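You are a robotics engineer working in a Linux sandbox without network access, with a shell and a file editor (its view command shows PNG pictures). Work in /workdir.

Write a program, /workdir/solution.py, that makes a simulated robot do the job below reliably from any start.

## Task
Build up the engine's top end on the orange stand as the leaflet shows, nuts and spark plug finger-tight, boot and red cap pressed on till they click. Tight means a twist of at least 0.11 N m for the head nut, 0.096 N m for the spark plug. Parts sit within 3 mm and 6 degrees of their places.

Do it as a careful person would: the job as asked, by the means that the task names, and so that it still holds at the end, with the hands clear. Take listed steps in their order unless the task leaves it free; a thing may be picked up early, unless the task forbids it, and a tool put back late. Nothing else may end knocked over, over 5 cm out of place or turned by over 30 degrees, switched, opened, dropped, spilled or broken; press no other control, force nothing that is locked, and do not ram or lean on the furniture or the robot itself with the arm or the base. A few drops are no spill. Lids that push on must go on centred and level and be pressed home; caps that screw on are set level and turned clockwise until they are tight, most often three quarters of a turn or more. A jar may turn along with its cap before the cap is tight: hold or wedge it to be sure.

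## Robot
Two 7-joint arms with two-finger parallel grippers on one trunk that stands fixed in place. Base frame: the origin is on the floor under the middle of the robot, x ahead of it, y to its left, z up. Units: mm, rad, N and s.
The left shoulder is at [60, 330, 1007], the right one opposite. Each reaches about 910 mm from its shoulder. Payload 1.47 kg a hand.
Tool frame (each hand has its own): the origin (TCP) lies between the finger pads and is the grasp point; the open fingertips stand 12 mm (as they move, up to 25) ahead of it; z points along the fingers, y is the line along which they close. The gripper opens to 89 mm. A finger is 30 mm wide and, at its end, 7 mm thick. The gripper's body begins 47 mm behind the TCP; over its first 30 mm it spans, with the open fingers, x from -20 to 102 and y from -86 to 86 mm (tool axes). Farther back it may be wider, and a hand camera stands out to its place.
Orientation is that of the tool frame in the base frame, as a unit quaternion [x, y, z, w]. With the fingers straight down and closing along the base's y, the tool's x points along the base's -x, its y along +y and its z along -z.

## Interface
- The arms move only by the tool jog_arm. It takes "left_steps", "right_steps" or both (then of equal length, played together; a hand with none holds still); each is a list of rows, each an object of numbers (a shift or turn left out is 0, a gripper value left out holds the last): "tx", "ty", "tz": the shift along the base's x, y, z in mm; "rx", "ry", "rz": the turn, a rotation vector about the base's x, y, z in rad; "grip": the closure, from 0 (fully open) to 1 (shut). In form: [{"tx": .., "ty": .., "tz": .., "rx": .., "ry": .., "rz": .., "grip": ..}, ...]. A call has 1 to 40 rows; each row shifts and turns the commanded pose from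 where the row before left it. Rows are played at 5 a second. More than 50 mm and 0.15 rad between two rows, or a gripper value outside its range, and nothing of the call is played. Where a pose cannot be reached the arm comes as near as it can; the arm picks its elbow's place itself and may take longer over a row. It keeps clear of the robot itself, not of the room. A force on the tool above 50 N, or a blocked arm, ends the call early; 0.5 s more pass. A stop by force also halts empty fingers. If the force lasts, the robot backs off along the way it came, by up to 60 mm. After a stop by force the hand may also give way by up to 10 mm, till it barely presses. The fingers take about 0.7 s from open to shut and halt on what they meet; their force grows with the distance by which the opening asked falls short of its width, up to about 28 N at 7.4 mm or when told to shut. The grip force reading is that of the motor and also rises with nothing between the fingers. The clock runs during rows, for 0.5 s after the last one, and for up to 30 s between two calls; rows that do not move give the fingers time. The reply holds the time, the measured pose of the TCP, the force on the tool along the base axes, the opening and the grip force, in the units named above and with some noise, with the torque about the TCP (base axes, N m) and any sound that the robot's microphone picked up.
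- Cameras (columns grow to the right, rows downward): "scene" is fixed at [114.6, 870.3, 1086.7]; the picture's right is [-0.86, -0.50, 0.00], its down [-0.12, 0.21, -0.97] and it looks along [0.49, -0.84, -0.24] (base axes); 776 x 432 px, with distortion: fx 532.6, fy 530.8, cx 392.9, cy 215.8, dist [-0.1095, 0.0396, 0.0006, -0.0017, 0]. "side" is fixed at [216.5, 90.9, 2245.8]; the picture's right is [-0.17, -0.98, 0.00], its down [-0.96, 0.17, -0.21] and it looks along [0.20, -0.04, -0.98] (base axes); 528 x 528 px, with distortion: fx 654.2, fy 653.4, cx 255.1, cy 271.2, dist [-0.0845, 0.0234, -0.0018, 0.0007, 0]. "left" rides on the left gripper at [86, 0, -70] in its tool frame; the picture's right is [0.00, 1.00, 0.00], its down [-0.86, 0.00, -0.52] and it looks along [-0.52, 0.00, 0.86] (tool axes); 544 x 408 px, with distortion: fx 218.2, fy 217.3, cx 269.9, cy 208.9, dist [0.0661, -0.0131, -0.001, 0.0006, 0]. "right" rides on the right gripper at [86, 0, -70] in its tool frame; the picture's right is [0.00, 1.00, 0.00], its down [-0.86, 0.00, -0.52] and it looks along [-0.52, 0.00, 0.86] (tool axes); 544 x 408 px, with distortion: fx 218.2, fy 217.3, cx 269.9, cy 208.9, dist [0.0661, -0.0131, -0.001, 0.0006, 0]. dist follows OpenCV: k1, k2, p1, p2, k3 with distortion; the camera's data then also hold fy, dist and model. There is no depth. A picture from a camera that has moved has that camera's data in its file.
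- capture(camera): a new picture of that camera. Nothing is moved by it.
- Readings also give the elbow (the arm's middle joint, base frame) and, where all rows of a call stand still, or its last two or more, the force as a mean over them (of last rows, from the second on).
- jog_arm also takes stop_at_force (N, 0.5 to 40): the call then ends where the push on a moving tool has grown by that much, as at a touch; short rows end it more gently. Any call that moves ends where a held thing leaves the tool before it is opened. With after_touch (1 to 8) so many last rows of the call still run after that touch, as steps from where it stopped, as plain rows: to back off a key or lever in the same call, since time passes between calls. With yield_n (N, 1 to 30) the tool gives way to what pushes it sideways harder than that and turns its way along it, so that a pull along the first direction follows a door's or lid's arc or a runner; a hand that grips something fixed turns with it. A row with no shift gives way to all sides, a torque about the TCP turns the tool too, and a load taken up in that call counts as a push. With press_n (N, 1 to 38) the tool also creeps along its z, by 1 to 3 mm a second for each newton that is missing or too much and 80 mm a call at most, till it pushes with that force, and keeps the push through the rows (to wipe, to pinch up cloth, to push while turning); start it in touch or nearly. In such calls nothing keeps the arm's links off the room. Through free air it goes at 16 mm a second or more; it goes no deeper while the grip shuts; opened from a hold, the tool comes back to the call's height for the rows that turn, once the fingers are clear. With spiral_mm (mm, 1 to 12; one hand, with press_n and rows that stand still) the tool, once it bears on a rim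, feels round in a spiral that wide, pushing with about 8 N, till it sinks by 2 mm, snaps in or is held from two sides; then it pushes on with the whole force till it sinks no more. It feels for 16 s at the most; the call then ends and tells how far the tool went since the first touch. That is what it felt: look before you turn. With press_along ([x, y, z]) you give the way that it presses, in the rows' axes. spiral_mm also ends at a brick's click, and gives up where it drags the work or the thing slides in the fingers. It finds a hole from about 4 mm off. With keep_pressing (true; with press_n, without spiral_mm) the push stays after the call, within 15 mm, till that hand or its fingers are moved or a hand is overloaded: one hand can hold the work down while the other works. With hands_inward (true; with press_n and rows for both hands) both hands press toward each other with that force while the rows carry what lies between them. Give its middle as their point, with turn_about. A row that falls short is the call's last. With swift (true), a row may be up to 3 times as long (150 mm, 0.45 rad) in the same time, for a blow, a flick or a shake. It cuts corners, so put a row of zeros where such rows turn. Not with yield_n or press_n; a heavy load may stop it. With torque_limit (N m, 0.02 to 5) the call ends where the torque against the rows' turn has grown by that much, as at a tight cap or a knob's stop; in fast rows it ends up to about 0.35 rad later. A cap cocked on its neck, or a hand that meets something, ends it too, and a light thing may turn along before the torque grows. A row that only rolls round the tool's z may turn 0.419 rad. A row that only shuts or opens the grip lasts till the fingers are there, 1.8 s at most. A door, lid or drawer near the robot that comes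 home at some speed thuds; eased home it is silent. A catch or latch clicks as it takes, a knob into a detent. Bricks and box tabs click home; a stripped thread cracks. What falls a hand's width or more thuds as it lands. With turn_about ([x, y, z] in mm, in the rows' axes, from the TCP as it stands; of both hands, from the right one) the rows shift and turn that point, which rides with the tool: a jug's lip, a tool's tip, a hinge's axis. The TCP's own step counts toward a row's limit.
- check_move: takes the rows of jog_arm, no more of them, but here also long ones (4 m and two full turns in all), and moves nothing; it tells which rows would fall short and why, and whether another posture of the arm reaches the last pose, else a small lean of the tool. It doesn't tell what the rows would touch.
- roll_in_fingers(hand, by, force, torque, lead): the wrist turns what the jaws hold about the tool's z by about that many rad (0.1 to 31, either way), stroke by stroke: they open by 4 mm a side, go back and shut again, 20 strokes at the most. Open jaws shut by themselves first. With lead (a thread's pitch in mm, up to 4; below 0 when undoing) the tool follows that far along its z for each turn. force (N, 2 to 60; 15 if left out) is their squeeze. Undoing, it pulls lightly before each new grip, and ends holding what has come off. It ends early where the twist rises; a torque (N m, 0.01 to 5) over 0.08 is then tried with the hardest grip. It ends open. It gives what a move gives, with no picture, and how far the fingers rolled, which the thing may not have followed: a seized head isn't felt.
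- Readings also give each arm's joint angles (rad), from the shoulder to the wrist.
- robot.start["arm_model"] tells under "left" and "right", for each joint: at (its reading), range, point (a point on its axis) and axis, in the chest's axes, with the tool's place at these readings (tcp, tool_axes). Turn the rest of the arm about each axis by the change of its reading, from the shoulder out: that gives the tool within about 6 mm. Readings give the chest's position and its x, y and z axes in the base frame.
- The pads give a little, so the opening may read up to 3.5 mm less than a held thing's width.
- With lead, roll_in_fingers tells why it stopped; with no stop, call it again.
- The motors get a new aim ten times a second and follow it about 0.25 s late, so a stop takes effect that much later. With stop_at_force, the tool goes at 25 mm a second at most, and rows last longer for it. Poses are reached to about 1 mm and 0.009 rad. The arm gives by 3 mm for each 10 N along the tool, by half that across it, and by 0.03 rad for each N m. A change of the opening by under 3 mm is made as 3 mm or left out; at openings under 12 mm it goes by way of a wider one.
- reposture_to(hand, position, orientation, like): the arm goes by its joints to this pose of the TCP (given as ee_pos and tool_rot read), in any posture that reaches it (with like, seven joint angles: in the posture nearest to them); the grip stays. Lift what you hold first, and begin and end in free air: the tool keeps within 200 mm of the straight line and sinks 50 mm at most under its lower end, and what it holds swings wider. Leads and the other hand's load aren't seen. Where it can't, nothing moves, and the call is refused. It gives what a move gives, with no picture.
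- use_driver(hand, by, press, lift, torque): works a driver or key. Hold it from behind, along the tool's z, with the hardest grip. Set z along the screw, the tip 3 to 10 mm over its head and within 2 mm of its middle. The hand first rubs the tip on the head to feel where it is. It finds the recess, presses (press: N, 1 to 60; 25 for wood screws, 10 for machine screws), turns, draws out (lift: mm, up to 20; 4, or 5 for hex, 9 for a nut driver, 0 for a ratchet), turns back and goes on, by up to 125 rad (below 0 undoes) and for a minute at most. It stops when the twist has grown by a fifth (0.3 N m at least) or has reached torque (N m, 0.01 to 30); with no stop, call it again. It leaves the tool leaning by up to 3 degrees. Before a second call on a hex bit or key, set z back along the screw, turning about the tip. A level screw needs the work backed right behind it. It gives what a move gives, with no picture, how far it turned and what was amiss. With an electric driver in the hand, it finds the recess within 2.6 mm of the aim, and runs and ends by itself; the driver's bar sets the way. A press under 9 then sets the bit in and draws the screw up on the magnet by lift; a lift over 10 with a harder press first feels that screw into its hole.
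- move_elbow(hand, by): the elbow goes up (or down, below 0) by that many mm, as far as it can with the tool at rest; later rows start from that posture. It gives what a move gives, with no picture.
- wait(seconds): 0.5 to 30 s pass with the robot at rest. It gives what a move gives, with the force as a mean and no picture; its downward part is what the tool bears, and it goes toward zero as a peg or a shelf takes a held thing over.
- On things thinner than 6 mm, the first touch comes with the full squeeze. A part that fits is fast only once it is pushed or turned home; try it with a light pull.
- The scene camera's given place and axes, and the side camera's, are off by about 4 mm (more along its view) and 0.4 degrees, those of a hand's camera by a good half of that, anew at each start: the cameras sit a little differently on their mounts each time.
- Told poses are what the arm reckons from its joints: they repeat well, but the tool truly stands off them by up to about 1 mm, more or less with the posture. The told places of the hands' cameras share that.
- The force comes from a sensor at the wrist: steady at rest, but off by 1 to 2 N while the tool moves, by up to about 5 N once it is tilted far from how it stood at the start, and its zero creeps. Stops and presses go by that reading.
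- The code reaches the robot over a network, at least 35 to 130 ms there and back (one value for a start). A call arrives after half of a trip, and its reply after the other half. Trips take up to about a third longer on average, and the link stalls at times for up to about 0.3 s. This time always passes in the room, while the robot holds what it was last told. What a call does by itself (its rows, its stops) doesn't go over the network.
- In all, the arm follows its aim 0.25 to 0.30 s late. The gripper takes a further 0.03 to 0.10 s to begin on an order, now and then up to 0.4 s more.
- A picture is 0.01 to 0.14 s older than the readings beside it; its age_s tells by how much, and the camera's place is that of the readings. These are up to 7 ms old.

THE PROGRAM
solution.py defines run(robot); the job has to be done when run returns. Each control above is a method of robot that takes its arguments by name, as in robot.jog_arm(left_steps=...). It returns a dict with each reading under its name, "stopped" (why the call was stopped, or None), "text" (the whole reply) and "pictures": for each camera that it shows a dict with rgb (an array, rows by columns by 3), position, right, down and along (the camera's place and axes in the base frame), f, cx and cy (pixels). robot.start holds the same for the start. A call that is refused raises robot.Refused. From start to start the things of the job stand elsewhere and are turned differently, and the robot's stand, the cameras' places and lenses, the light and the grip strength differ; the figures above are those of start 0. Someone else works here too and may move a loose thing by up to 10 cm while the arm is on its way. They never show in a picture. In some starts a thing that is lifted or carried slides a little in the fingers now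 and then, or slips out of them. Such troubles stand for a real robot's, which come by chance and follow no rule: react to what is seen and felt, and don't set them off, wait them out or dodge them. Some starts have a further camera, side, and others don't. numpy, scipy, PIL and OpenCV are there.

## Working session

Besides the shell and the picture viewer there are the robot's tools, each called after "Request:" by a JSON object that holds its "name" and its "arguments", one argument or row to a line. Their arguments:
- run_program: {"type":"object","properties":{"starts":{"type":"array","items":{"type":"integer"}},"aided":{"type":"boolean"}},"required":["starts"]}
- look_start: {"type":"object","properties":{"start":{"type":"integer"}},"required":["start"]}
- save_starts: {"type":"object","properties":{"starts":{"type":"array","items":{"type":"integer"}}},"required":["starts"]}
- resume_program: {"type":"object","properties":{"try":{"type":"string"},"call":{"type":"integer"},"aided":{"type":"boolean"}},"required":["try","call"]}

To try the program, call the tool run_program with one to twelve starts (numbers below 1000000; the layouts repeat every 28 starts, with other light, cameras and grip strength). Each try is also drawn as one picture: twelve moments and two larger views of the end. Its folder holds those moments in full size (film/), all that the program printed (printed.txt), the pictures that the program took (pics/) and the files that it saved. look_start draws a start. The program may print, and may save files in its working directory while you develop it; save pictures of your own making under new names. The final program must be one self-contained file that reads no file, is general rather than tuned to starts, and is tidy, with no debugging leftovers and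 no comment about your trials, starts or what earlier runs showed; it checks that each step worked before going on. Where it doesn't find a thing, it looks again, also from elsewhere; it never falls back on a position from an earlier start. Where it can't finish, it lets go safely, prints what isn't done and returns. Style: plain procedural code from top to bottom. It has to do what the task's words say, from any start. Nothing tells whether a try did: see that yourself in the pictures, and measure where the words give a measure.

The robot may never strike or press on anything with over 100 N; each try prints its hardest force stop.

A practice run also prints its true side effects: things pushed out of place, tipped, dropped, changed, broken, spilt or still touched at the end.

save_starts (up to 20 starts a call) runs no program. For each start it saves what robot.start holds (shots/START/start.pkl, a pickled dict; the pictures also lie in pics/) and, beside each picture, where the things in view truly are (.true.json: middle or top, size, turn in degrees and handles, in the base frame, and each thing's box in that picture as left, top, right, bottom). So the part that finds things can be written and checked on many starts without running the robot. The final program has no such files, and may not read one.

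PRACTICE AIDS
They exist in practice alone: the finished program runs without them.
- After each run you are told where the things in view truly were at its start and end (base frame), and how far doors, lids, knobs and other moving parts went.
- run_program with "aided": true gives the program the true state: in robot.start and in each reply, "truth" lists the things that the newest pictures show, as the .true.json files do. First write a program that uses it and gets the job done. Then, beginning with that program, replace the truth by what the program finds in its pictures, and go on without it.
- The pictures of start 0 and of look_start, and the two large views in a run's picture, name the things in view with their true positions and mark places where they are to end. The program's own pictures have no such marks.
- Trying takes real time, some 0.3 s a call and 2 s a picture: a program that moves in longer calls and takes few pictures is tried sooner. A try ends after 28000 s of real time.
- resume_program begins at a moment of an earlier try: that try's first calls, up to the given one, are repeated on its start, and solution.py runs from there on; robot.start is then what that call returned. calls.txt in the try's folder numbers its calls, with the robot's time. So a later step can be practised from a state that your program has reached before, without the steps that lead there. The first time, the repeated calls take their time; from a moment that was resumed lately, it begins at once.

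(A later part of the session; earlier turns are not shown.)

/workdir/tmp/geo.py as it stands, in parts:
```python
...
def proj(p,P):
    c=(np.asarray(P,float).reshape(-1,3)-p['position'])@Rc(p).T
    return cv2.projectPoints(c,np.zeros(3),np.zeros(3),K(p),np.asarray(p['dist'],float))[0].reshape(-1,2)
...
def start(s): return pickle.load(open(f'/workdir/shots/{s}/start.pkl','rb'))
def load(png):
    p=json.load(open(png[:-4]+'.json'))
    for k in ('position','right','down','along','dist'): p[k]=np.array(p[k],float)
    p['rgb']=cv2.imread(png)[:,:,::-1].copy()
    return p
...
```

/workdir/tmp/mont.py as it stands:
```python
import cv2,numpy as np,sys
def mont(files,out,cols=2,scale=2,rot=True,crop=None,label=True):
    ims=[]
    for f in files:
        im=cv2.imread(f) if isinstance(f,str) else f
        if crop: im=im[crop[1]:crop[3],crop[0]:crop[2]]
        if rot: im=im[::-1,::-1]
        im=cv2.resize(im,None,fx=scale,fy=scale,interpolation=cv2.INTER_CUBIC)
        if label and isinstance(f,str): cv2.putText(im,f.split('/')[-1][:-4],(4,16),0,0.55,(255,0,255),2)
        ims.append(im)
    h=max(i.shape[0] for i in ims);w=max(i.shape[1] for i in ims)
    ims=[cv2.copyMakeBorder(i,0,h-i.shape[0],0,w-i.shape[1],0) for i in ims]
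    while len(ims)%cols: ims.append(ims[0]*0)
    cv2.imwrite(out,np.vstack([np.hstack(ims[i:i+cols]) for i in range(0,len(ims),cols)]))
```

Request:
{"name": "run_program", "arguments": {
  "starts": [0,1,2,3,4,5,6,7,8,9,10,11],
  "aided": true
}}

```text
start 0: the program ran to its end; ended at 38 s after 24 calls; force stops 0; side effects: none; picture: runs/012_start0/film.png
truly, at the start (base frame, mm): crankcase middle [663.0, -11.0, 823.0], turned -84.0 degrees; base gasket middle [715.0, 317.0, 758.0], turned -90.0 degrees; cylinder barrel middle [712.0, 166.0, 779.0], turned -90.0 degrees; hollow dowel middle [787.0, 122.0, 757.0], turned -152.0 degrees; hollow dowel middle [490.0, 400.0, 748.0], turned 176.0 degrees; hollow dowel middle [542.0, 400.0, 748.0], turned 127.0 degrees; hollow dowel middle [515.0, 86.0, 748.0], turned 27.0 degrees; head gasket middle [759.0, -412.0, 752.0], turned -36.0 degrees; cylinder head middle [709.0, -203.0, 762.0], turned -87.0 degrees; copper washer middle [600.0, -180.0, 758.0], turned -87.0 degrees; copper washer middle [604.0, -239.0, 758.0], turned -87.0 degrees; copper washer middle [607.0, -299.0, 758.0], turned -87.0 degrees; copper washer middle [611.0, -359.0, 758.0], turned -87.0 degrees; head nut middle [489.0, -161.0, 755.0], turned 118.0 degrees; head nut middle [653.0, -388.0, 755.0], turned 55.0 degrees; head nut middle [502.0, -272.0, 755.0], turned 45.0 degrees
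truly, at the end (base frame, mm): crankcase middle [663.0, -11.0, 823.0], turned -84.0 degrees; base gasket middle [715.0, 317.0, 758.0], turned -90.0 degrees; cylinder barrel middle [712.0, 166.0, 779.0], turned -90.0 degrees; hollow dowel middle [787.0, 122.0, 757.0], turned -152.0 degrees; hollow dowel middle [490.0, 400.0, 748.0], turned 176.0 degrees; hollow dowel middle [542.0, 400.0, 748.0], turned 127.0 degrees; hollow dowel middle [515.0, 86.0, 748.0], turned 27.0 degrees; head gasket middle [759.0, -412.0, 752.0], turned -36.0 degrees; cylinder head middle [709.0, -203.0, 762.0], turned -87.0 degrees; copper washer middle [600.0, -180.0, 758.0], turned -87.0 degrees; copper washer middle [604.0, -239.0, 758.0], turned -87.0 degrees; copper washer middle [607.0, -299.0, 758.0], turned -87.0 degrees; copper washer middle [611.0, -359.0, 758.0], turned -87.0 degrees; head nut middle [489.0, -161.0, 755.0], turned 118.0 degrees; head nut middle [653.0, -388.0, 755.0], turned 55.0 degrees; head nut middle [502.0, -272.0, 755.0], turned 45.0 degrees

start 1: the program ran to its end; ended at 33 s after 24 calls; force stops 0; side effects: none; picture: runs/012_start1/film.png
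truly, at the start (base frame, mm): crankcase middle [722.0, 20.0, 823.0], turned -93.0 degrees; base gasket middle [740.0, 363.0, 757.0], turned -16.0 degrees; cylinder barrel middle [762.0, 216.0, 779.0], turned -90.0 degrees; hollow dowel middle [666.0, 451.0, 748.0], turned -157.0 degrees; hollow dowel middle [617.0, 270.0, 757.0], turned 41.0 degrees; hollow dowel middle [543.0, 190.0, 757.0], turned -106.0 degrees; hollow dowel middle [608.0, 87.0, 748.0], turned 27.0 degrees; head gasket middle [773.0, -363.0, 754.0], turned -42.0 degrees; cylinder head middle [746.0, -193.0, 762.0], turned 102.0 degrees; copper washer middle [663.0, -132.0, 758.0], turned -91.0 degrees; copper washer middle [662.0, -192.0, 758.0], turned -91.0 degrees; copper washer middle [662.0, -252.0, 758.0], turned -91.0 degrees; copper washer middle [661.0, -312.0, 758.0], turned -91.0 degrees; head nut middle [533.0, 15.0, 746.0], turned 96.0 degrees; head nut middle [574.0, -162.0, 755.0], turned -141.0 degrees; head nut middle [657.0, -422.0, 746.0], turned 11.0 degrees
truly, at the end (base frame, mm): crankcase middle [722.0, 20.0, 823.0], turned -93.0 degrees; base gasket middle [740.0, 363.0, 757.0], turned -16.0 degrees; cylinder barrel middle [762.0, 216.0, 779.0], turned -90.0 degrees; hollow dowel middle [666.0, 451.0, 748.0], turned -157.0 degrees; hollow dowel middle [617.0, 270.0, 757.0], turned 41.0 degrees; hollow dowel middle [543.0, 190.0, 757.0], turned -106.0 degrees; hollow dowel middle [608.0, 87.0, 748.0], turned 27.0 degrees; head gasket middle [773.0, -363.0, 754.0], turned -42.0 degrees; cylinder head middle [746.0, -193.0, 762.0], turned 102.0 degrees; copper washer middle [663.0, -132.0, 758.0], turned -91.0 degrees; copper washer middle [662.0, -192.0, 758.0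], turned -91.0 degrees; copper washer middle [662.0, -252.0, 758.0], turned -91.0 degrees; copper washer middle [661.0, -312.0, 758.0], turned -91.0 degrees; head nut middle [533.0, 15.0, 746.0], turned 96.0 degrees; head nut middle [574.0, -162.0, 755.0], turned -141.0 degrees; head nut middle [657.0, -422.0, 746.0], turned 11.0 degrees

start 2: the program ran to its end; ended at 32 s after 24 calls; force stops 0; side effects: none; picture: runs/012_start2/film.png
truly, at the start (base frame, mm): crankcase middle [672.0, 81.0, 823.0], turned -79.0 degrees; base gasket middle [665.0, 417.0, 758.0], turned -90.0 degrees; cylinder barrel middle [632.0, 254.0, 779.0], turned -5.0 degrees; hollow dowel middle [515.0, 489.0, 757.0], turned 26.0 degrees; hollow dowel middle [482.0, 489.0, 757.0], turned -50.0 degrees; hollow dowel middle [496.0, 245.0, 757.0], turned 155.0 degrees; hollow dowel middle [456.0, 237.0, 757.0], turned 16.0 degrees; head gasket middle [626.0, -314.0, 754.0], turned 85.0 degrees; cylinder head middle [639.0, -115.0, 762.0], turned -90.0 degrees; copper washer middle [532.0, -84.0, 758.0], turned -90.0 degrees; copper washer middle [532.0, -144.0, 758.0], turned -90.0 degrees; copper washer middle [531.0, -204.0, 758.0], turned -90.0 degrees; copper washer middle [531.0, -264.0, 758.0], turned -90.0 degrees; head nut middle [445.0, 110.0, 746.0], turned -177.0 degrees; head nut middle [466.0, -328.0, 755.0], turned -88.0 degrees; head nut middle [492.0, -257.0, 755.0], turned 36.0 degrees
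truly, at the end (base frame, mm): crankcase middle [672.0, 81.0, 823.0], turned -79.0 degrees; base gasket middle [665.0, 417.0, 758.0], turned -90.0 degrees; cylinder barrel middle [632.0, 254.0, 779.0], turned -5.0 degrees; hollow dowel middle [515.0, 489.0, 757.0], turned 26.0 degrees; hollow dowel middle [482.0, 489.0, 757.0], turned -50.0 degrees; hollow dowel middle [496.0, 245.0, 757.0], turned 155.0 degrees; hollow dowel middle [456.0, 237.0, 757.0], turned 16.0 degrees; head gasket middle [626.0, -314.0, 754.0], turned 85.0 degrees; cylinder head middle [639.0, -115.0, 762.0], turned -90.0 degrees; copper washer middle [532.0, -84.0, 758.0], turned -90.0 degrees; copper washer middle [532.0, -144.0, 758.0], turned -90.0 degrees; copper washer middle [531.0, -204.0, 758.0], turned -90.0 degrees; copper washer middle [531.0, -264.0, 758.0], turned -90.0 degrees; head nut middle [445.0, 110.0, 746.0], turned -177.0 degrees; head nut middle [466.0, -328.0, 755.0], turned -88.0 degrees; head nut middle [492.0, -257.0, 755.0], turned 36.0 degrees

start 3: the program ran to its end; ended at 35 s after 24 calls; force stops 0; side effects: none; picture: runs/012_start3/film.png
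truly, at the start (base frame, mm): crankcase middle [707.0, 79.0, 823.0], turned 169.0 degrees; base gasket middle [592.0, 500.0, 748.0], turned 78.0 degrees; cylinder barrel middle [712.0, 266.0, 779.0], turned -90.0 degrees; hollow dowel middle [481.0, 399.0, 748.0], turned 171.0 degrees; hollow dowel middle [545.0, 261.0, 757.0], turned 16.0 degrees; hollow dowel middle [645.0, 380.0, 757.0], turned 127.0 degrees; hollow dowel middle [531.0, 206.0, 757.0], turned 41.0 degrees; head gasket middle [736.0, -333.0, 751.0], turned 21.0 degrees; cylinder head middle [712.0, -112.0, 762.0], turned -90.0 degrees; copper washer middle [605.0, -82.0, 758.0], turned -90.0 degrees; copper washer middle [605.0, -142.0, 758.0], turned -90.0 degrees; copper washer middle [605.0, -202.0, 758.0], turned -90.0 degrees; copper washer middle [605.0, -262.0, 758.0], turned -90.0 degrees; head nut middle [544.0, 46.0, 746.0], turned -56.0 degrees; head nut middle [515.0, -122.0, 755.0], turned 2.0 degrees; head nut middle [569.0, -285.0, 755.0], turned -74.0 degrees
truly, at the end (base frame, mm): crankcase middle [707.0, 79.0, 823.0], turned 169.0 degrees; base gasket middle [592.0, 500.0, 748.0], turned 78.0 degrees; cylinder barrel middle [712.0, 266.0, 779.0], turned -90.0 degrees; hollow dowel middle [481.0, 399.0, 748.0], turned 171.0 degrees; hollow dowel middle [545.0, 261.0, 757.0], turned 16.0 degrees; hollow dowel middle [645.0, 380.0, 757.0], turned 127.0 degrees; hollow dowel middle [531.0, 206.0, 757.0], turned 41.0 degrees; head gasket middle [736.0, -333.0, 751.0], turned 21.0 degrees; cylinder head middle [712.0, -112.0, 762.0], turned -90.0 degrees; copper washer middle [605.0, -82.0, 758.0], turned -90.0 degrees; copper washer middle [605.0, -142.0, 758.0], turned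 -90.0 degrees; copper washer middle [605.0, -202.0, 758.0], turned -90.0 degrees; copper washer middle [605.0, -262.0, 758.0], turned -90.0 degrees; head nut middle [544.0, 46.0, 746.0], turned -56.0 degrees; head nut middle [515.0, -122.0, 755.0], turned 2.0 degrees; head nut middle [569.0, -285.0, 755.0], turned -74.0 degrees

start 4: the program ran to its end; ended at 32 s after 24 calls; force stops 0; side effects: none; picture: runs/012_start4/film.png
truly, at the start (base frame, mm): crankcase middle [563.0, 126.0, 823.0], turned -180.0 degrees; base gasket middle [615.0, 467.0, 758.0], turned -90.0 degrees; cylinder barrel middle [646.0, 285.0, 779.0], turned -154.0 degrees; hollow dowel middle [553.0, 467.0, 757.0], turned -98.0 degrees; hollow dowel middle [492.0, 549.0, 748.0], turned 116.0 degrees; hollow dowel middle [521.0, 296.0, 757.0], turned -128.0 degrees; hollow dowel middle [460.0, 298.0, 757.0], turned -177.0 degrees; head gasket middle [655.0, -192.0, 753.0], turned -115.0 degrees; cylinder head middle [593.0, -73.0, 762.0], turned -90.0 degrees; copper washer middle [486.0, -42.0, 758.0], turned -90.0 degrees; copper washer middle [486.0, -102.0, 758.0], turned -90.0 degrees; copper washer middle [486.0, -162.0, 758.0], turned -90.0 degrees; copper washer middle [485.0, -222.0, 758.0], turned -90.0 degrees; head nut middle [416.0, 44.0, 746.0], turned -54.0 degrees; head nut middle [470.0, -269.0, 755.0], turned 33.0 degrees; head nut middle [423.0, -119.0, 755.0], turned -86.0 degrees
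truly, at the end (base frame, mm): crankcase middle [563.0, 126.0, 823.0], turned -180.0 degrees; base gasket middle [615.0, 467.0, 758.0], turned -90.0 degrees; cylinder barrel middle [646.0, 285.0, 779.0], turned -154.0 degrees; hollow dowel middle [553.0, 467.0, 757.0], turned -98.0 degrees; hollow dowel middle [492.0, 549.0, 748.0], turned 116.0 degrees; hollow dowel middle [521.0, 296.0, 757.0], turned -128.0 degrees; hollow dowel middle [460.0, 298.0, 757.0], turned -177.0 degrees; head gasket middle [655.0, -192.0, 753.0], turned -115.0 degrees; cylinder head middle [593.0, -73.0, 762.0], turned -90.0 degrees; copper washer middle [486.0, -42.0, 758.0], turned -90.0 degrees; copper washer middle [486.0, -102.0, 758.0], turned -90.0 degrees; copper washer middle [486.0, -162.0, 758.0], turned -90.0 degrees; copper washer middle [485.0, -222.0, 758.0], turned -90.0 degrees; head nut middle [416.0, 44.0, 746.0], turned -54.0 degrees; head nut middle [470.0, -269.0, 755.0], turned 33.0 degrees; head nut middle [423.0, -119.0, 755.0], turned -86.0 degrees

start 5: the program ran to its end; ended at 32 s after 24 calls; force stops 0; side effects: none; picture: runs/012_start5/film.png
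truly, at the start (base frame, mm): crankcase middle [700.0, 93.0, 823.0], turned 94.0 degrees; base gasket middle [815.0, 417.0, 758.0], turned -90.0 degrees; cylinder barrel middle [690.0, 507.0, 777.0], turned 164.0 degrees; hollow dowel middle [775.0, 341.0, 757.0], turned -163.0 degrees; hollow dowel middle [608.0, 351.0, 757.0], turned 180.0 degrees; hollow dowel middle [629.0, 208.0, 757.0], turned 122.0 degrees; hollow dowel middle [728.0, 418.0, 757.0], turned -139.0 degrees; head gasket middle [784.0, -337.0, 750.0], turned 70.0 degrees; cylinder head middle [812.0, -112.0, 762.0], turned -90.0 degrees; copper washer middle [705.0, -82.0, 758.0], turned -90.0 degrees; copper washer middle [705.0, -142.0, 758.0], turned -90.0 degrees; copper washer middle [705.0, -202.0, 758.0], turned -90.0 degrees; copper washer middle [705.0, -262.0, 758.0], turned -90.0 degrees; head nut middle [761.0, -25.0, 753.0], turned 3.0 degrees; head nut middle [581.0, -215.0, 746.0], turned -178.0 degrees; head nut middle [665.0, -317.0, 755.0], turned -131.0 degrees
truly, at the end (base frame, mm): crankcase middle [700.0, 93.0, 823.0], turned 94.0 degrees; base gasket middle [815.0, 417.0, 758.0], turned -90.0 degrees; cylinder barrel middle [690.0, 507.0, 777.0], turned 164.0 degrees; hollow dowel middle [775.0, 341.0, 757.0], turned -163.0 degrees; hollow dowel middle [608.0, 351.0, 757.0], turned 180.0 degrees; hollow dowel middle [629.0, 208.0, 757.0], turned 122.0 degrees; hollow dowel middle [728.0, 418.0, 757.0], turned -139.0 degrees; head gasket middle [784.0, -337.0, 750.0], turned 70.0 degrees; cylinder head middle [812.0, -112.0, 762.0], turned -90.0 degrees; copper washer middle [705.0, -82.0, 758.0], turned -90.0 degrees; copper washer middle [705.0, -142.0, 758.0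], turned -90.0 degrees; copper washer middle [705.0, -202.0, 758.0], turned -90.0 degrees; copper washer middle [705.0, -262.0, 758.0], turned -90.0 degrees; head nut middle [761.0, -25.0, 753.0], turned 3.0 degrees; head nut middle [581.0, -215.0, 746.0], turned -178.0 degrees; head nut middle [665.0, -317.0, 755.0], turned -131.0 degrees

start 6: the program ran to its end; ended at 33 s after 24 calls; force stops 0; side effects: none; picture: runs/012_start6/film.png
truly, at the start (base frame, mm): crankcase middle [597.0, 112.0, 823.0], turned -88.0 degrees; base gasket middle [531.0, 510.0, 755.0], turned -173.0 degrees; cylinder barrel middle [581.0, 371.0, 779.0], turned -60.0 degrees; hollow dowel middle [587.0, 254.0, 748.0], turned 85.0 degrees; hollow dowel middle [429.0, 471.0, 757.0], turned 146.0 degrees; hollow dowel middle [390.0, 523.0, 757.0], turned 0.0 degrees; hollow dowel middle [406.0, 271.0, 757.0], turned 14.0 degrees; head gasket middle [581.0, -275.0, 752.0], turned -42.0 degrees; cylinder head middle [595.0, -99.0, 762.0], turned 27.0 degrees; copper washer middle [505.0, -32.0, 758.0], turned -90.0 degrees; copper washer middle [505.0, -92.0, 758.0], turned -90.0 degrees; copper washer middle [505.0, -152.0, 758.0], turned -90.0 degrees; copper washer middle [505.0, -212.0, 758.0], turned -90.0 degrees; head nut middle [389.0, 129.0, 746.0], turned 73.0 degrees; head nut middle [378.0, -43.0, 746.0], turned -21.0 degrees; head nut middle [415.0, -257.0, 755.0], turned 107.0 degrees
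truly, at the end (base frame, mm): crankcase middle [597.0, 112.0, 823.0], turned -88.0 degrees; base gasket middle [531.0, 510.0, 755.0], turned -173.0 degrees; cylinder barrel middle [581.0, 371.0, 779.0], turned -60.0 degrees; hollow dowel middle [587.0, 254.0, 748.0], turned 85.0 degrees; hollow dowel middle [390.0, 523.0, 757.0], turned 0.0 degrees; head gasket middle [581.0, -275.0, 752.0], turned -42.0 degrees; cylinder head middle [595.0, -99.0, 762.0], turned 27.0 degrees; copper washer middle [505.0, -32.0, 758.0], turned -90.0 degrees; copper washer middle [505.0, -92.0, 758.0], turned -90.0 degrees; copper washer middle [505.0, -152.0, 758.0], turned -90.0 degrees; copper washer middle [505.0, -212.0, 758.0], turned -90.0 degrees; head nut middle [389.0, 129.0, 746.0], turned 73.0 degrees; head nut middle [378.0, -43.0, 746.0], turned -21.0 degrees; head nut middle [415.0, -257.0, 755.0], turned 107.0 degrees; head nut middle [450.0, -85.0, 755.0], turned 14.0 degrees; spark plug middle [453.0, 552.0, 757.0], turned -116.0 degrees

start 7: the program ran to its end; ended at 35 s after 24 calls; force stops 0; side effects: none; picture: runs/012_start7/film.png
truly, at the start (base frame, mm): crankcase middle [663.0, 127.0, 823.0], turned -88.0 degrees; base gasket middle [715.0, 467.0, 758.0], turned -90.0 degrees; cylinder barrel middle [712.0, 316.0, 779.0], turned -90.0 degrees; hollow dowel middle [544.0, 495.0, 757.0], turned 115.0 degrees; hollow dowel middle [603.0, 249.0, 757.0], turned -179.0 degrees; hollow dowel middle [482.0, 448.0, 748.0], turned -153.0 degrees; hollow dowel middle [612.0, 437.0, 757.0], turned 130.0 degrees; head gasket middle [720.0, -233.0, 758.0], turned -102.0 degrees; cylinder head middle [710.0, -48.0, 762.0],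 turned 81.0 degrees; copper washer middle [605.0, -32.0, 758.0], turned -90.0 degrees; copper washer middle [605.0, -92.0, 758.0], turned -90.0 degrees; copper washer middle [605.0, -152.0, 758.0], turned -90.0 degrees; copper washer middle [605.0, -212.0, 758.0], turned -90.0 degrees; head nut middle [539.0, 32.0, 746.0], turned 118.0 degrees; head nut middle [500.0, -84.0, 755.0], turned 110.0 degrees; head nut middle [800.0, -232.0, 751.0], turned 70.0 degrees
truly, at the end (base frame, mm): crankcase middle [663.0, 127.0, 823.0], turned -88.0 degrees; base gasket middle [715.0, 467.0, 758.0], turned -90.0 degrees; cylinder barrel middle [712.0, 316.0, 779.0], turned -90.0 degrees; hollow dowel middle [544.0, 495.0, 757.0], turned 115.0 degrees; hollow dowel middle [603.0, 249.0, 757.0], turned -179.0 degrees; hollow dowel middle [482.0, 448.0, 748.0], turned -153.0 degrees; hollow dowel middle [612.0, 437.0, 757.0], turned 130.0 degrees; head gasket middle [720.0, -233.0, 758.0], turned -102.0 degrees; cylinder head middle [710.0, -48.0, 762.0], turned 81.0 degrees; copper washer middle [605.0, -32.0, 758.0], turned -90.0 degrees; copper washer middle [605.0, -92.0, 758.0], turned -90.0 degrees; copper washer middle [605.0, -152.0, 758.0], turned -90.0 degrees; copper washer middle [605.0, -212.0, 758.0], turned -90.0 degrees; head nut middle [539.0, 32.0, 746.0], turned 118.0 degrees; head nut middle [500.0, -84.0, 755.0], turned 110.0 degrees; head nut middle [800.0, -232.0, 751.0], turned 70.0 degrees

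start 8: the program ran to its end; ended at 34 s after 24 calls; force stops 0; side effects: none; picture: runs/012_start8/film.png
truly, at the start (base frame, mm): crankcase middle [581.0, 174.0, 823.0], turned -90.0 degrees; base gasket middle [615.0, 529.0, 758.0], turned -90.0 degrees; cylinder barrel middle [570.0, 410.0, 779.0], turned 86.0 degrees; hollow dowel middle [477.0, 570.0, 757.0], turned -136.0 degrees; hollow dowel middle [633.0, 285.0, 746.0], turned 180.0 degrees; hollow dowel middle [546.0, 548.0, 757.0], turned -131.0 degrees; hollow dowel middle [438.0, 582.0, 757.0], turned 15.0 degrees; head gasket middle [551.0, -209.0, 754.0], turned 149.0 degrees; cylinder head middle [615.0, -9.0, 762.0], turned -90.0 degrees; copper washer middle [508.0, 22.0, 758.0], turned -90.0 degrees; copper washer middle [508.0, -38.0, 758.0], turned -90.0 degrees; copper washer middle [508.0, -98.0, 758.0], turned -90.0 degrees; copper washer middle [508.0, -158.0, 758.0], turned -90.0 degrees; head nut middle [423.0, 115.0, 746.0], turned 76.0 degrees; head nut middle [394.0, -34.0, 755.0], turned -172.0 degrees; head nut middle [632.0, -189.0, 755.0], turned -171.0 degrees
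truly, at the end (base frame, mm): crankcase middle [581.0, 174.0, 823.0], turned -90.0 degrees; base gasket middle [615.0, 529.0, 758.0], turned -90.0 degrees; cylinder barrel middle [570.0, 410.0, 779.0], turned 86.0 degrees; hollow dowel middle [477.0, 570.0, 757.0], turned -136.0 degrees; hollow dowel middle [633.0, 285.0, 746.0], turned 180.0 degrees; hollow dowel middle [546.0, 548.0, 757.0], turned -131.0 degrees; hollow dowel middle [438.0, 582.0, 757.0], turned 15.0 degrees; head gasket middle [551.0, -209.0, 754.0], turned 149.0 degrees; cylinder head middle [615.0, -9.0, 762.0], turned -90.0 degrees; copper washer middle [508.0, 22.0, 758.0], turned -90.0 degrees; copper washer middle [508.0, -38.0, 758.0], turned -90.0 degrees; copper washer middle [508.0, -98.0, 758.0], turned -90.0 degrees; copper washer middle [508.0, -158.0, 758.0], turned -90.0 degrees; head nut middle [423.0, 115.0, 746.0], turned 76.0 degrees; head nut middle [394.0, -34.0, 755.0], turned -172.0 degrees; head nut middle [632.0, -189.0, 755.0], turned -171.0 degrees

start 9: the program ran to its end; ended at 34 s after 24 calls; force stops 0; side effects: none; picture: runs/012_start9/film.png
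truly, at the start (base frame, mm): crankcase middle [651.0, 125.0, 823.0], turned 87.0 degrees; base gasket middle [586.0, 420.0, 755.0], turned 175.0 degrees; cylinder barrel middle [641.0, 283.0, 779.0], turned -24.0 degrees; hollow dowel middle [526.0, 335.0, 757.0], turned -83.0 degrees; hollow dowel middle [450.0, 330.0, 757.0], turned 179.0 degrees; hollow dowel middle [580.0, 518.0, 757.0], turned -43.0 degrees; hollow dowel middle [553.0, 267.0, 757.0], turned 141.0 degrees; head gasket middle [646.0, -247.0, 754.0], turned 113.0 degrees; cylinder head middle [592.0, -77.0, 762.0], turned -92.0 degrees; copper washer middle [486.0, -44.0, 758.0], turned -92.0 degrees; copper washer middle [484.0, -104.0, 758.0], turned -92.0 degrees; copper washer middle [482.0, -164.0, 758.0], turned -92.0 degrees; copper washer middle [480.0, -224.0, 758.0], turned -92.0 degrees; head nut middle [425.0, 140.0, 746.0], turned 162.0 degrees; head nut middle [570.0, -177.0, 755.0], turned -100.0 degrees; head nut middle [415.0, -61.0, 755.0], turned -35.0 degrees
truly, at the end (base frame, mm): crankcase middle [651.0, 125.0, 823.0], turned 87.0 degrees; base gasket middle [586.0, 420.0, 755.0], turned 175.0 degrees; cylinder barrel middle [641.0, 283.0, 779.0], turned -24.0 degrees; hollow dowel middle [526.0, 335.0, 757.0], turned -83.0 degrees; hollow dowel middle [450.0, 330.0, 757.0], turned 179.0 degrees; hollow dowel middle [580.0, 518.0, 757.0], turned -43.0 degrees; hollow dowel middle [553.0, 267.0, 757.0], turned 141.0 degrees; head gasket middle [646.0, -247.0, 754.0], turned 113.0 degrees; cylinder head middle [592.0, -77.0, 762.0], turned -92.0 degrees; copper washer middle [486.0, -44.0, 758.0], turned -92.0 degrees; copper washer middle [484.0, -104.0, 758.0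], turned -92.0 degrees; copper washer middle [482.0, -164.0, 758.0], turned -92.0 degrees; copper washer middle [480.0, -224.0, 758.0], turned -92.0 degrees; head nut middle [425.0, 140.0, 746.0], turned 162.0 degrees; head nut middle [570.0, -177.0, 755.0], turned -100.0 degrees; head nut middle [415.0, -61.0, 755.0], turned -35.0 degrees

start 10: the program ran to its end; ended at 36 s after 24 calls; force stops 0; side effects: none; picture: runs/012_start10/film.png
truly, at the start (base frame, mm): crankcase middle [673.0, 133.0, 823.0], turned 98.0 degrees; base gasket middle [741.0, 446.0, 755.0], turned 58.0 degrees; cylinder barrel middle [762.0, 316.0, 779.0], turned -90.0 degrees; hollow dowel middle [533.0, 288.0, 748.0], turned -161.0 degrees; hollow dowel middle [692.0, 532.0, 757.0], turned 67.0 degrees; hollow dowel middle [647.0, 525.0, 757.0], turned 16.0 degrees; hollow dowel middle [592.0, 248.0, 757.0], turned 19.0 degrees; head gasket middle [714.0, -227.0, 756.0], turned 11.0 degrees; cylinder head middle [748.0, -66.0, 762.0], turned 101.0 degrees; copper washer middle [653.0, -44.0, 758.0], turned -89.0 degrees; copper washer middle [654.0, -104.0, 758.0], turned -89.0 degrees; copper washer middle [655.0, -164.0, 758.0], turned -89.0 degrees; copper washer middle [655.0, -224.0, 758.0], turned -89.0 degrees; head nut middle [809.0, 98.0, 746.0], turned -105.0 degrees; head nut middle [563.0, -82.0, 755.0], turned -55.0 degrees; head nut middle [558.0, -165.0, 755.0], turned -119.0 degrees
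truly, at the end (base frame, mm): crankcase middle [673.0, 133.0, 823.0], turned 98.0 degrees; base gasket middle [741.0, 446.0, 755.0], turned 58.0 degrees; cylinder barrel middle [762.0, 316.0, 779.0], turned -90.0 degrees; hollow dowel middle [533.0, 288.0, 748.0], turned -161.0 degrees; hollow dowel middle [692.0, 532.0, 757.0], turned 67.0 degrees; hollow dowel middle [647.0, 525.0, 757.0], turned 16.0 degrees; hollow dowel middle [592.0, 248.0, 757.0], turned 19.0 degrees; head gasket middle [714.0, -227.0, 756.0], turned 11.0 degrees; cylinder head middle [748.0, -66.0, 762.0], turned 101.0 degrees; copper washer middle [653.0, -44.0, 758.0], turned -89.0 degrees; copper washer middle [654.0, -104.0, 758.0], turned -89.0 degrees; copper washer middle [655.0, -164.0, 758.0], turned -89.0 degrees; copper washer middle [655.0, -224.0, 758.0], turned -89.0 degrees; head nut middle [809.0, 98.0, 746.0], turned -105.0 degrees; head nut middle [563.0, -82.0, 755.0], turned -55.0 degrees; head nut middle [558.0, -165.0, 755.0], turned -119.0 degrees

start 11: the program ran to its end; ended at 33 s after 24 calls; force stops 0; side effects: none; picture: runs/012_start11/film.png
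truly, at the start (base frame, mm): crankcase middle [716.0, 75.0, 823.0], turned -97.0 degrees; base gasket middle [639.0, 421.0, 756.0], turned -174.0 degrees; cylinder barrel middle [695.0, 313.0, 779.0], turned -1.0 degrees; hollow dowel middle [494.0, 437.0, 757.0], turned -117.0 degrees; hollow dowel middle [632.0, 185.0, 748.0], turned -174.0 degrees; hollow dowel middle [688.0, 511.0, 746.0], turned 3.0 degrees; hollow dowel middle [753.0, 215.0, 757.0], turned 133.0 degrees; head gasket middle [757.0, -327.0, 751.0], turned 163.0 degrees; cylinder head middle [710.0, -122.0, 762.0], turned -143.0 degrees; copper washer middle [598.0, -82.0, 758.0], turned -89.0 degrees; copper washer middle [599.0, -142.0, 758.0], turned -89.0 degrees; copper washer middle [600.0, -202.0, 758.0], turned -89.0 degrees; copper washer middle [602.0, -262.0, 758.0], turned -89.0 degrees; head nut middle [556.0, 120.0, 746.0], turned -63.0 degrees; head nut middle [560.0, -150.0, 755.0], turned 88.0 degrees; head nut middle [515.0, -262.0, 755.0], turned -84.0 degrees
truly, at the end (base frame, mm): crankcase middle [716.0, 75.0, 823.0], turned -97.0 degrees; base gasket middle [639.0, 421.0, 756.0], turned -174.0 degrees; cylinder barrel middle [695.0, 313.0, 779.0], turned -1.0 degrees; hollow dowel middle [494.0, 437.0, 757.0], turned -117.0 degrees; hollow dowel middle [632.0, 185.0, 748.0], turned -174.0 degrees; hollow dowel middle [688.0, 511.0, 746.0], turned 3.0 degrees; hollow dowel middle [753.0, 215.0, 757.0], turned 133.0 degrees; head gasket middle [757.0, -327.0, 751.0], turned 163.0 degrees; cylinder head middle [710.0, -122.0, 762.0], turned -143.0 degrees; copper washer middle [598.0, -82.0, 758.0], turned -89.0 degrees; copper washer middle [599.0, -142.0, 758.0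], turned -89.0 degrees; copper washer middle [600.0, -202.0, 758.0], turned -89.0 degrees; copper washer middle [602.0, -262.0, 758.0], turned -89.0 degrees; head nut middle [556.0, 120.0, 746.0], turned -63.0 degrees; head nut middle [560.0, -150.0, 755.0], turned 88.0 degrees; head nut middle [515.0, -262.0, 755.0], turned -84.0 degrees
```

```bash
cd /workdir/runs; cat 012_*/log.txt | cut -c1-250; ls 012_start0 012_start0/pics; for d in 012_*; do echo $d $(stat -c %y $d/pics/000_left.png | cut -c12-19) $(stat -c %y $d/film.png | cut -c12-19); done
```

```text
012_start0:
calls.txt
film
film.png
log.txt
pics
printed.txt
solution.py

012_start0/pics:
000_left.json
000_left.png
000_right.json
000_right.png
000_scene.json
000_scene.png
000_side.json
000_side.png
005_left.json
005_left.png
008_left.json
008_left.png
010_left.json
010_left.png
013_left.json
013_left.png
016_left.json
016_left.png
019_left.json
019_left.png
023_right.json
023_right.png
025_right.json
025_right.png
028_right.json
028_right.png
030_right.json
030_right.png
012_start0 00:00:00 00:00:00
012_start1 00:00:00 00:00:00
012_start10 00:00:00 00:00:00
012_start11 00:00:00 00:00:00
012_start2 00:00:00 00:00:00
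012_start3 00:00:00 00:00:00
012_start4 00:00:00 00:00:00
012_start5 00:00:00 00:00:00
012_start6 00:00:00 00:00:00
012_start7 00:00:00 00:00:00
012_start8 00:00:00 00:00:00
012_start9 00:00:00 00:00:00
```

```bash
cd /workdir; cat runs/012_start0/pics/005_left.json; python - <<'E'
import sys;sys.path.insert(0,'tmp')
from mont import mont
import glob
f=sorted(glob.glob('runs/012_start5/pics/0*.png'))[4:]
mont(f[:9],'tmp/a.png',3,1,False)
f=[sorted(glob.glob(f'runs/012_start{s}/pics/0*right.png'))[-1] for s in (1,2,3,4,6,7,8,9,10)]
mont(f,'tmp/b.png',3,1,False)
E
```

```text
{"position": [492.6, 369.6, 1034.5], "right": [0.0448, -0.9991, 0.0023], "down": [-0.9991, -0.0448, 0.0], "along": [0.0, -0.0024, -1.0], "f": 218.2, "cx": 269.9, "cy": 208.9, "fy": 217.3, "dist": [0.0661, -0.0131, -0.001, 0.0006, 0], "model": "radial", "age_s": 0.071}
```

View /workdir/tmp/a.png

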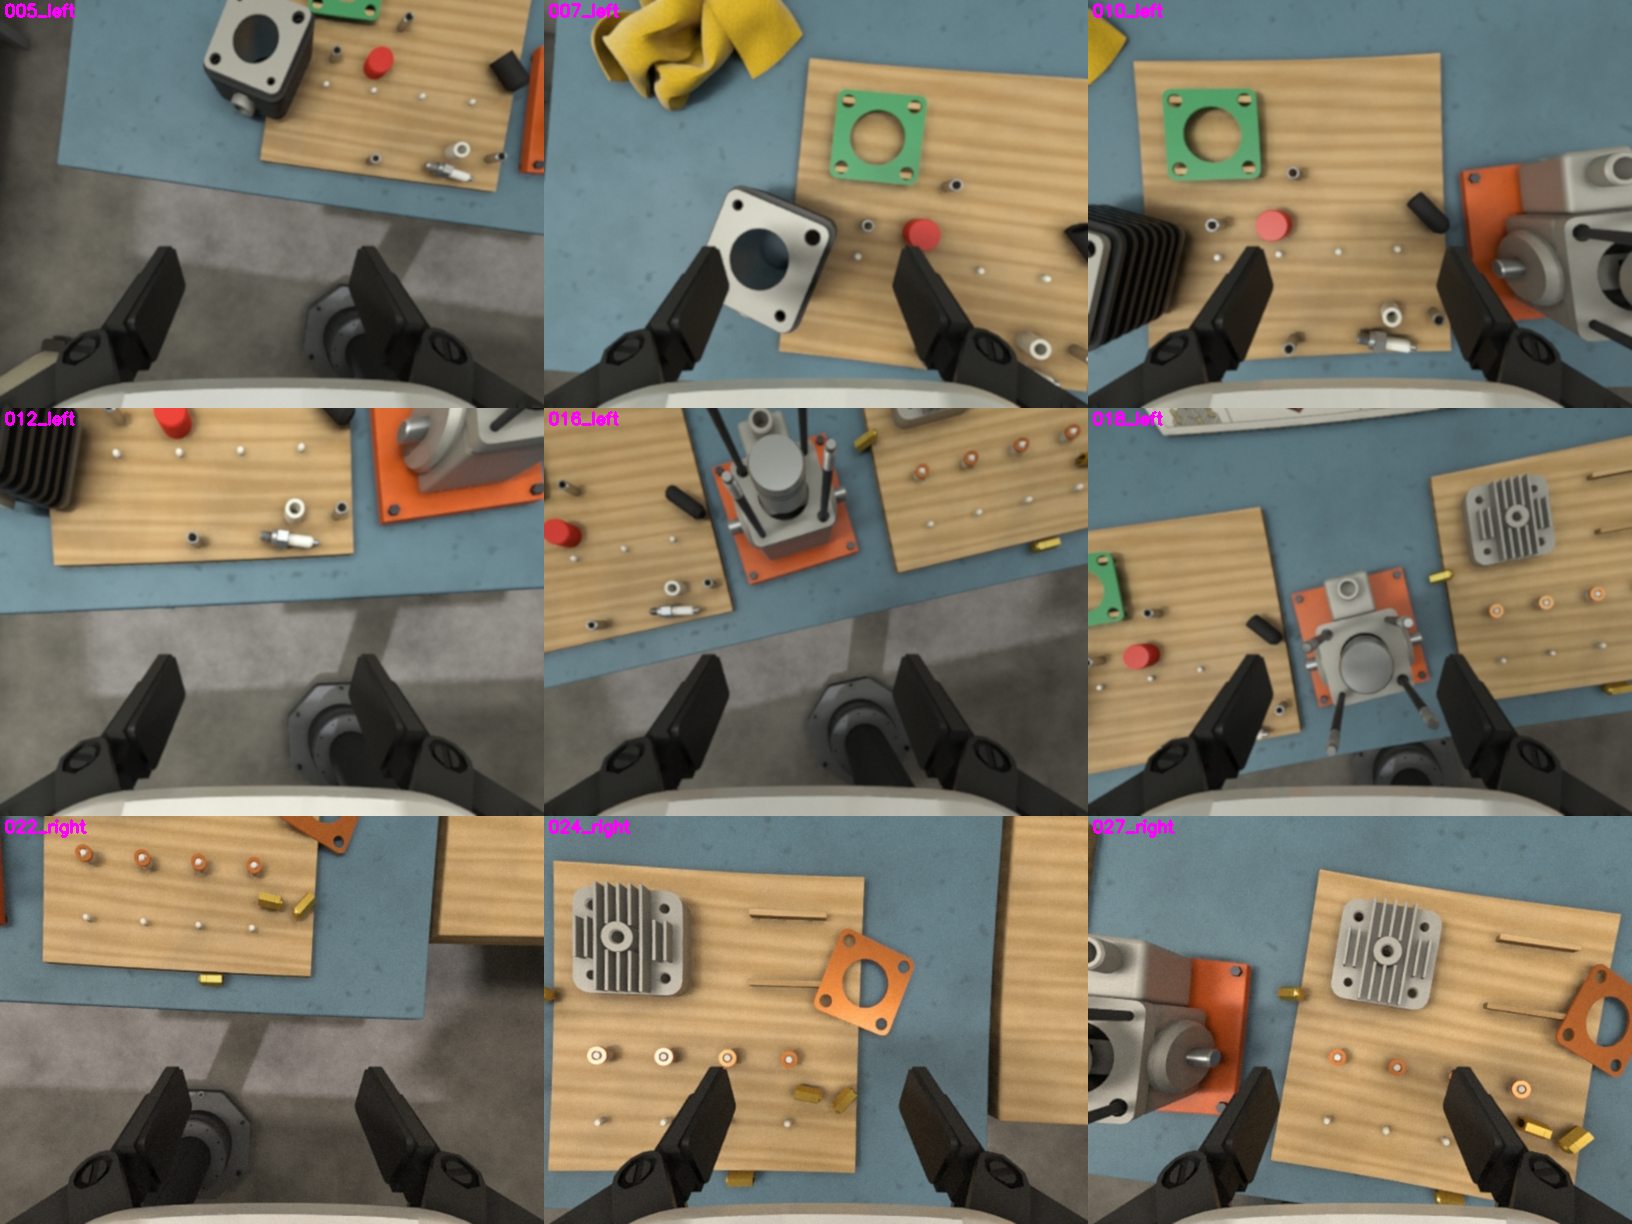

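View /workdir/tmp/b.png

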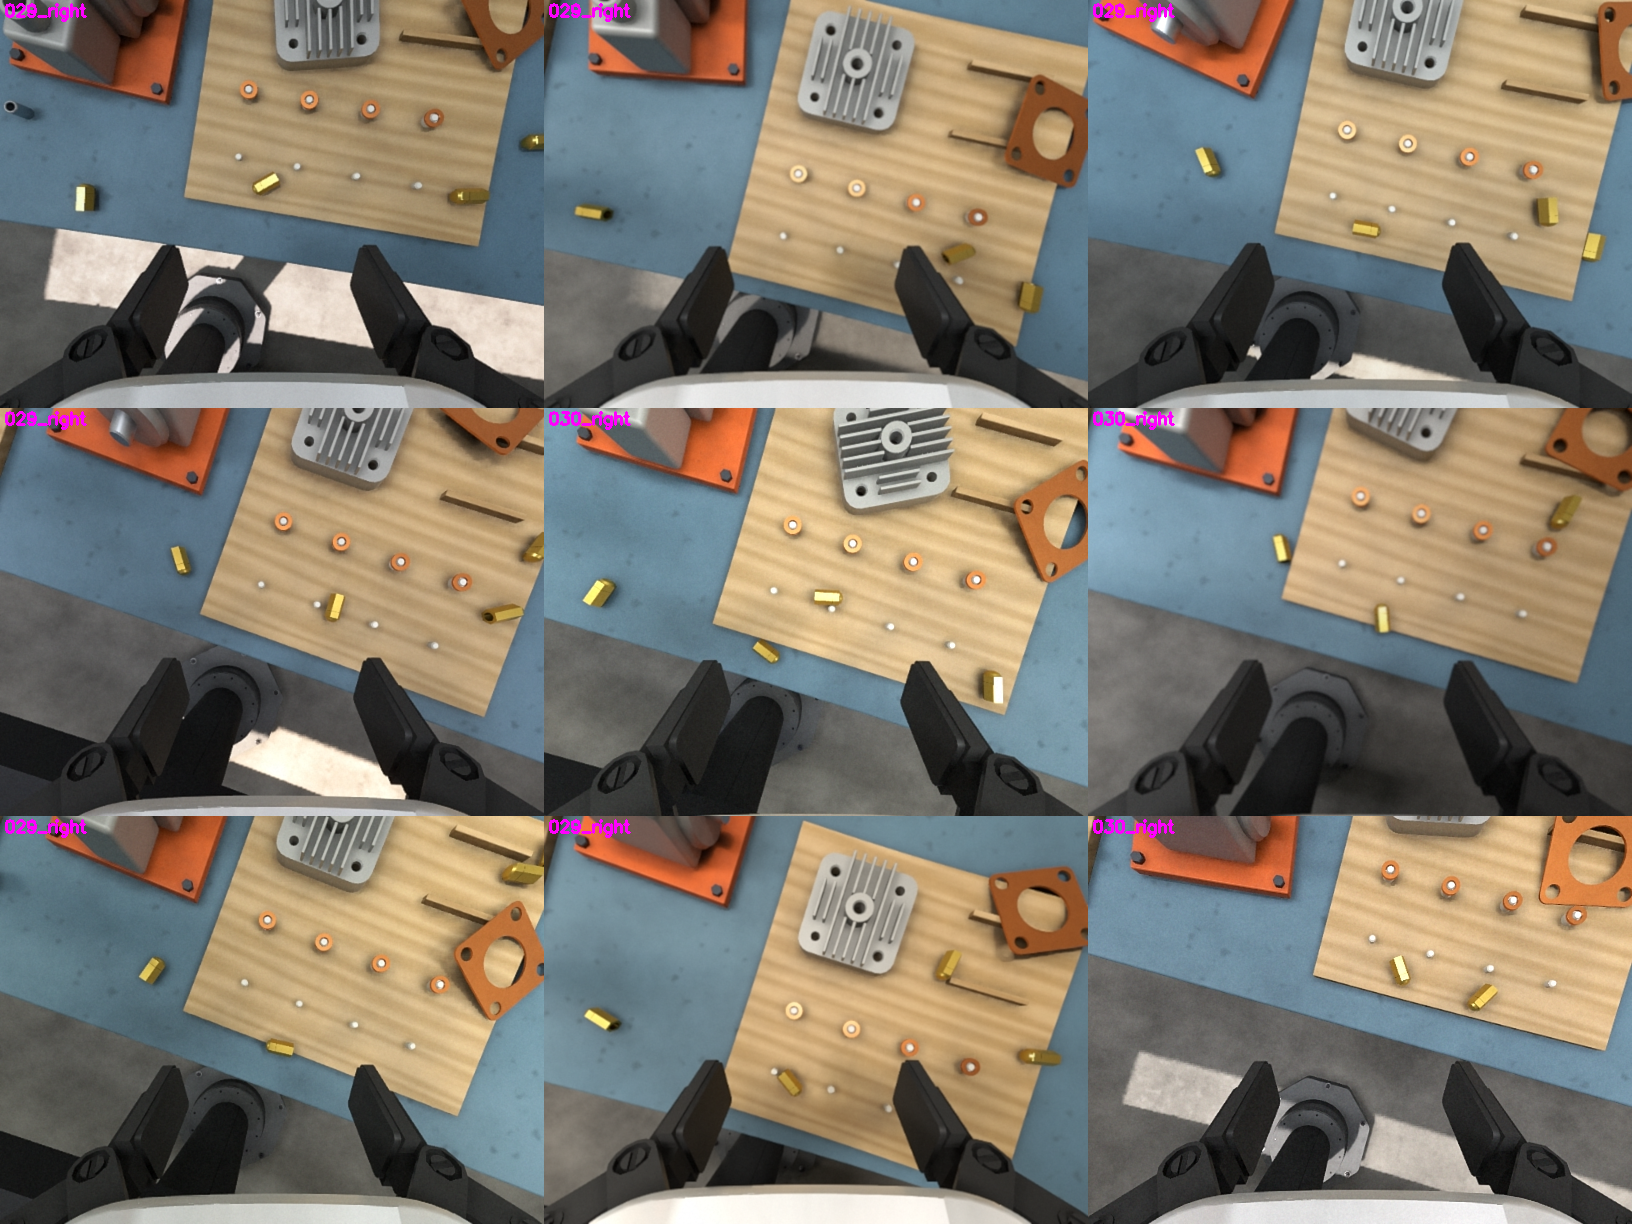

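```bash
cd /workdir; cat > tmp/truth.py <<'E'
import json,glob,numpy as np
def things(s,extra=True):
    seen=[]
    for f in sorted(glob.glob(f'/workdir/shots/{s%28}/pics/*.true.json')):
        for t in json.load(open(f))['things']:
            if not any(u['name']==t['name'] and np.linalg.norm(np.subtract(u['centre'],t['centre']))<3 for u in seen): seen.append(t)
    return seen
def engine(s):
    t=[t for t in things(s) if t['name']=='crankcase'][0];a=np.radians(t['yaw'])
    return np.array(t['centre'][:2])+15.2*np.array([-np.sin(a),np.cos(a)]),a
E
python - <<'E'
import sys;sys.path.insert(0,'tmp')
from truth import *
from geo import *
for s in range(28):
    c,a=engine(s);R=np.array([[np.cos(a),-np.sin(a)],[np.sin(a),np.cos(a)]])
    st=c+np.array([[32,32],[32,-32],[-32,32],[-32,-32]])@R.T
    out=[]
    for both in (0,1):
        best=None
        for dx in range(0,200,2):
            for dy in range(-20,21,4):
                q=st+[-dx,dy];dl=np.linalg.norm(q-[60,330],axis=1);dr=np.linalg.norm(q-[60,-330],axis=1)
                d=np.minimum(dl,dr) if both else dl
                if d.max()<688 and (best is None or np.hypot(dx,dy)<np.hypot(*best)): best=(dx,dy)
        out.append(best)
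    # table edge from the left start picture
    p=start(s)['pictures']['left'];X=np.arange(250,700);P=np.c_[X,X*0+c[1],X*0+740.]
    uv=proj(p,P).round().astype(int);ok=(uv[:,1]>=0)&(uv[:,1]<408)&(uv[:,0]>=0)&(uv[:,0]<544)
    col=p['rgb'][uv[ok,1],uv[ok,0]].astype(float);blue=(col[:,2]>col[:,0]*1.25)&(col[:,2]>60)
    edge=X[ok][blue][0] if blue.any() else 0
    pl=(c+np.array([[75,62],[-75,62],[75,-92],[-75,-92]])@R.T)[:,0].min()
    near=[(t['name'][:9],int(t['centre'][0]-pl),int(t['centre'][1]-c[1])) for t in things(s) if abs(t['centre'][1]-c[1])<100 and t['centre'][0]<c[0] and t['name']!='crankcase']
    print(s,c.round(),int(np.degrees(a)),'left only',out[0],'either',out[1],'room',int(pl-edge),near if out[0]!=(0,0) else '')
E
```

```text
0 [678.  -9.] -84 left only (60, 20) either (32, 0) room 139 [('hollow do', -63, 95)]
1 [737.  19.] -93 left only (102, 20) either (90, -16) room 641 [('hollow do', -33, 67), ('head nut', -108, -4)]
2 [687.  84.] -79 left only (28, 12) either (28, 12) room 188 [('head nut', -137, 26)]
3 [704.  64.] 169 left only (44, 20) either (44, 20) room 178 [('head nut', -74, -18)]
4 [563. 111.] -180 left only (0, 0) either (0, 0) room 145 
5 [685.  92.] 94 left only (22, 8) either (22, 8) room 89 []
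6 [612. 113.] -88 left only (0, 0) either (0, 0) room 172 
7 [678. 128.] -88 left only (4, 4) either (4, 4) room 145 [('head nut', -44, -95)]
8 [596. 174.] -90 left only (0, 0) either (0, 0) room 157 
9 [636. 126.] 87 left only (0, 0) either (0, 0) room 220 
10 [658. 131.] 98 left only (0, 0) either (0, 0) room 97 
11 [731.  73.] -97 left only (68, 20) either (68, 20) room 183 [('head nut', -74, 46)]
12 [657.  32.] -89 left only (20, 12) either (20, 12) room 170 []
13 [607.  35.] -87 left only (0, 0) either (0, 0) room 168 
14 [640. 123.] -103 left only (0, 0) either (0, 0) room 92 
15 [574.  23.] -86 left only (0, 0) either (0, 0) room 135 
16 [619. 120.] -92 left only (0, 0) either (0, 0) room 181 
17 [688.  47.] -18 left only (34, 16) either (34, 16) room 148 []
18 [684.  30.] -86 left only (44, 20) either (44, 20) room 587 []
19 [732. 130.] -78 left only (56, 12) either (56, 12) room 185 [('head nut', -122, -29)]
20 [682. 137.] -92 left only (4, 0) either (4, 0) room 194 [('head nut', -123, -50)]
21 [634.  26.] -101 left only (2, 0) either (0, 0) room 190 [('hollow do', -107, 95), ('head nut', -100, 24)]
22 [696. 187.] -83 left only (6, 0) either (6, 0) room 150 [('head nut', -72, -60)]
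23 [775.  91.] -91 left only (108, 16) either (108, 16) room 187 []
24 [490.  39.] 92 left only (0, 0) either (0, 0) room 76 
25 [639.  72.] -105 left only (0, 0) either (0, 0) room 86 
26 [704. 151.] 6 left only (20, 12) either (20, 12) room 134 [('head nut', -84, 2)]
27 [671.  36.] 92 left only (30, 16) either (30, 16) room 111 []
```

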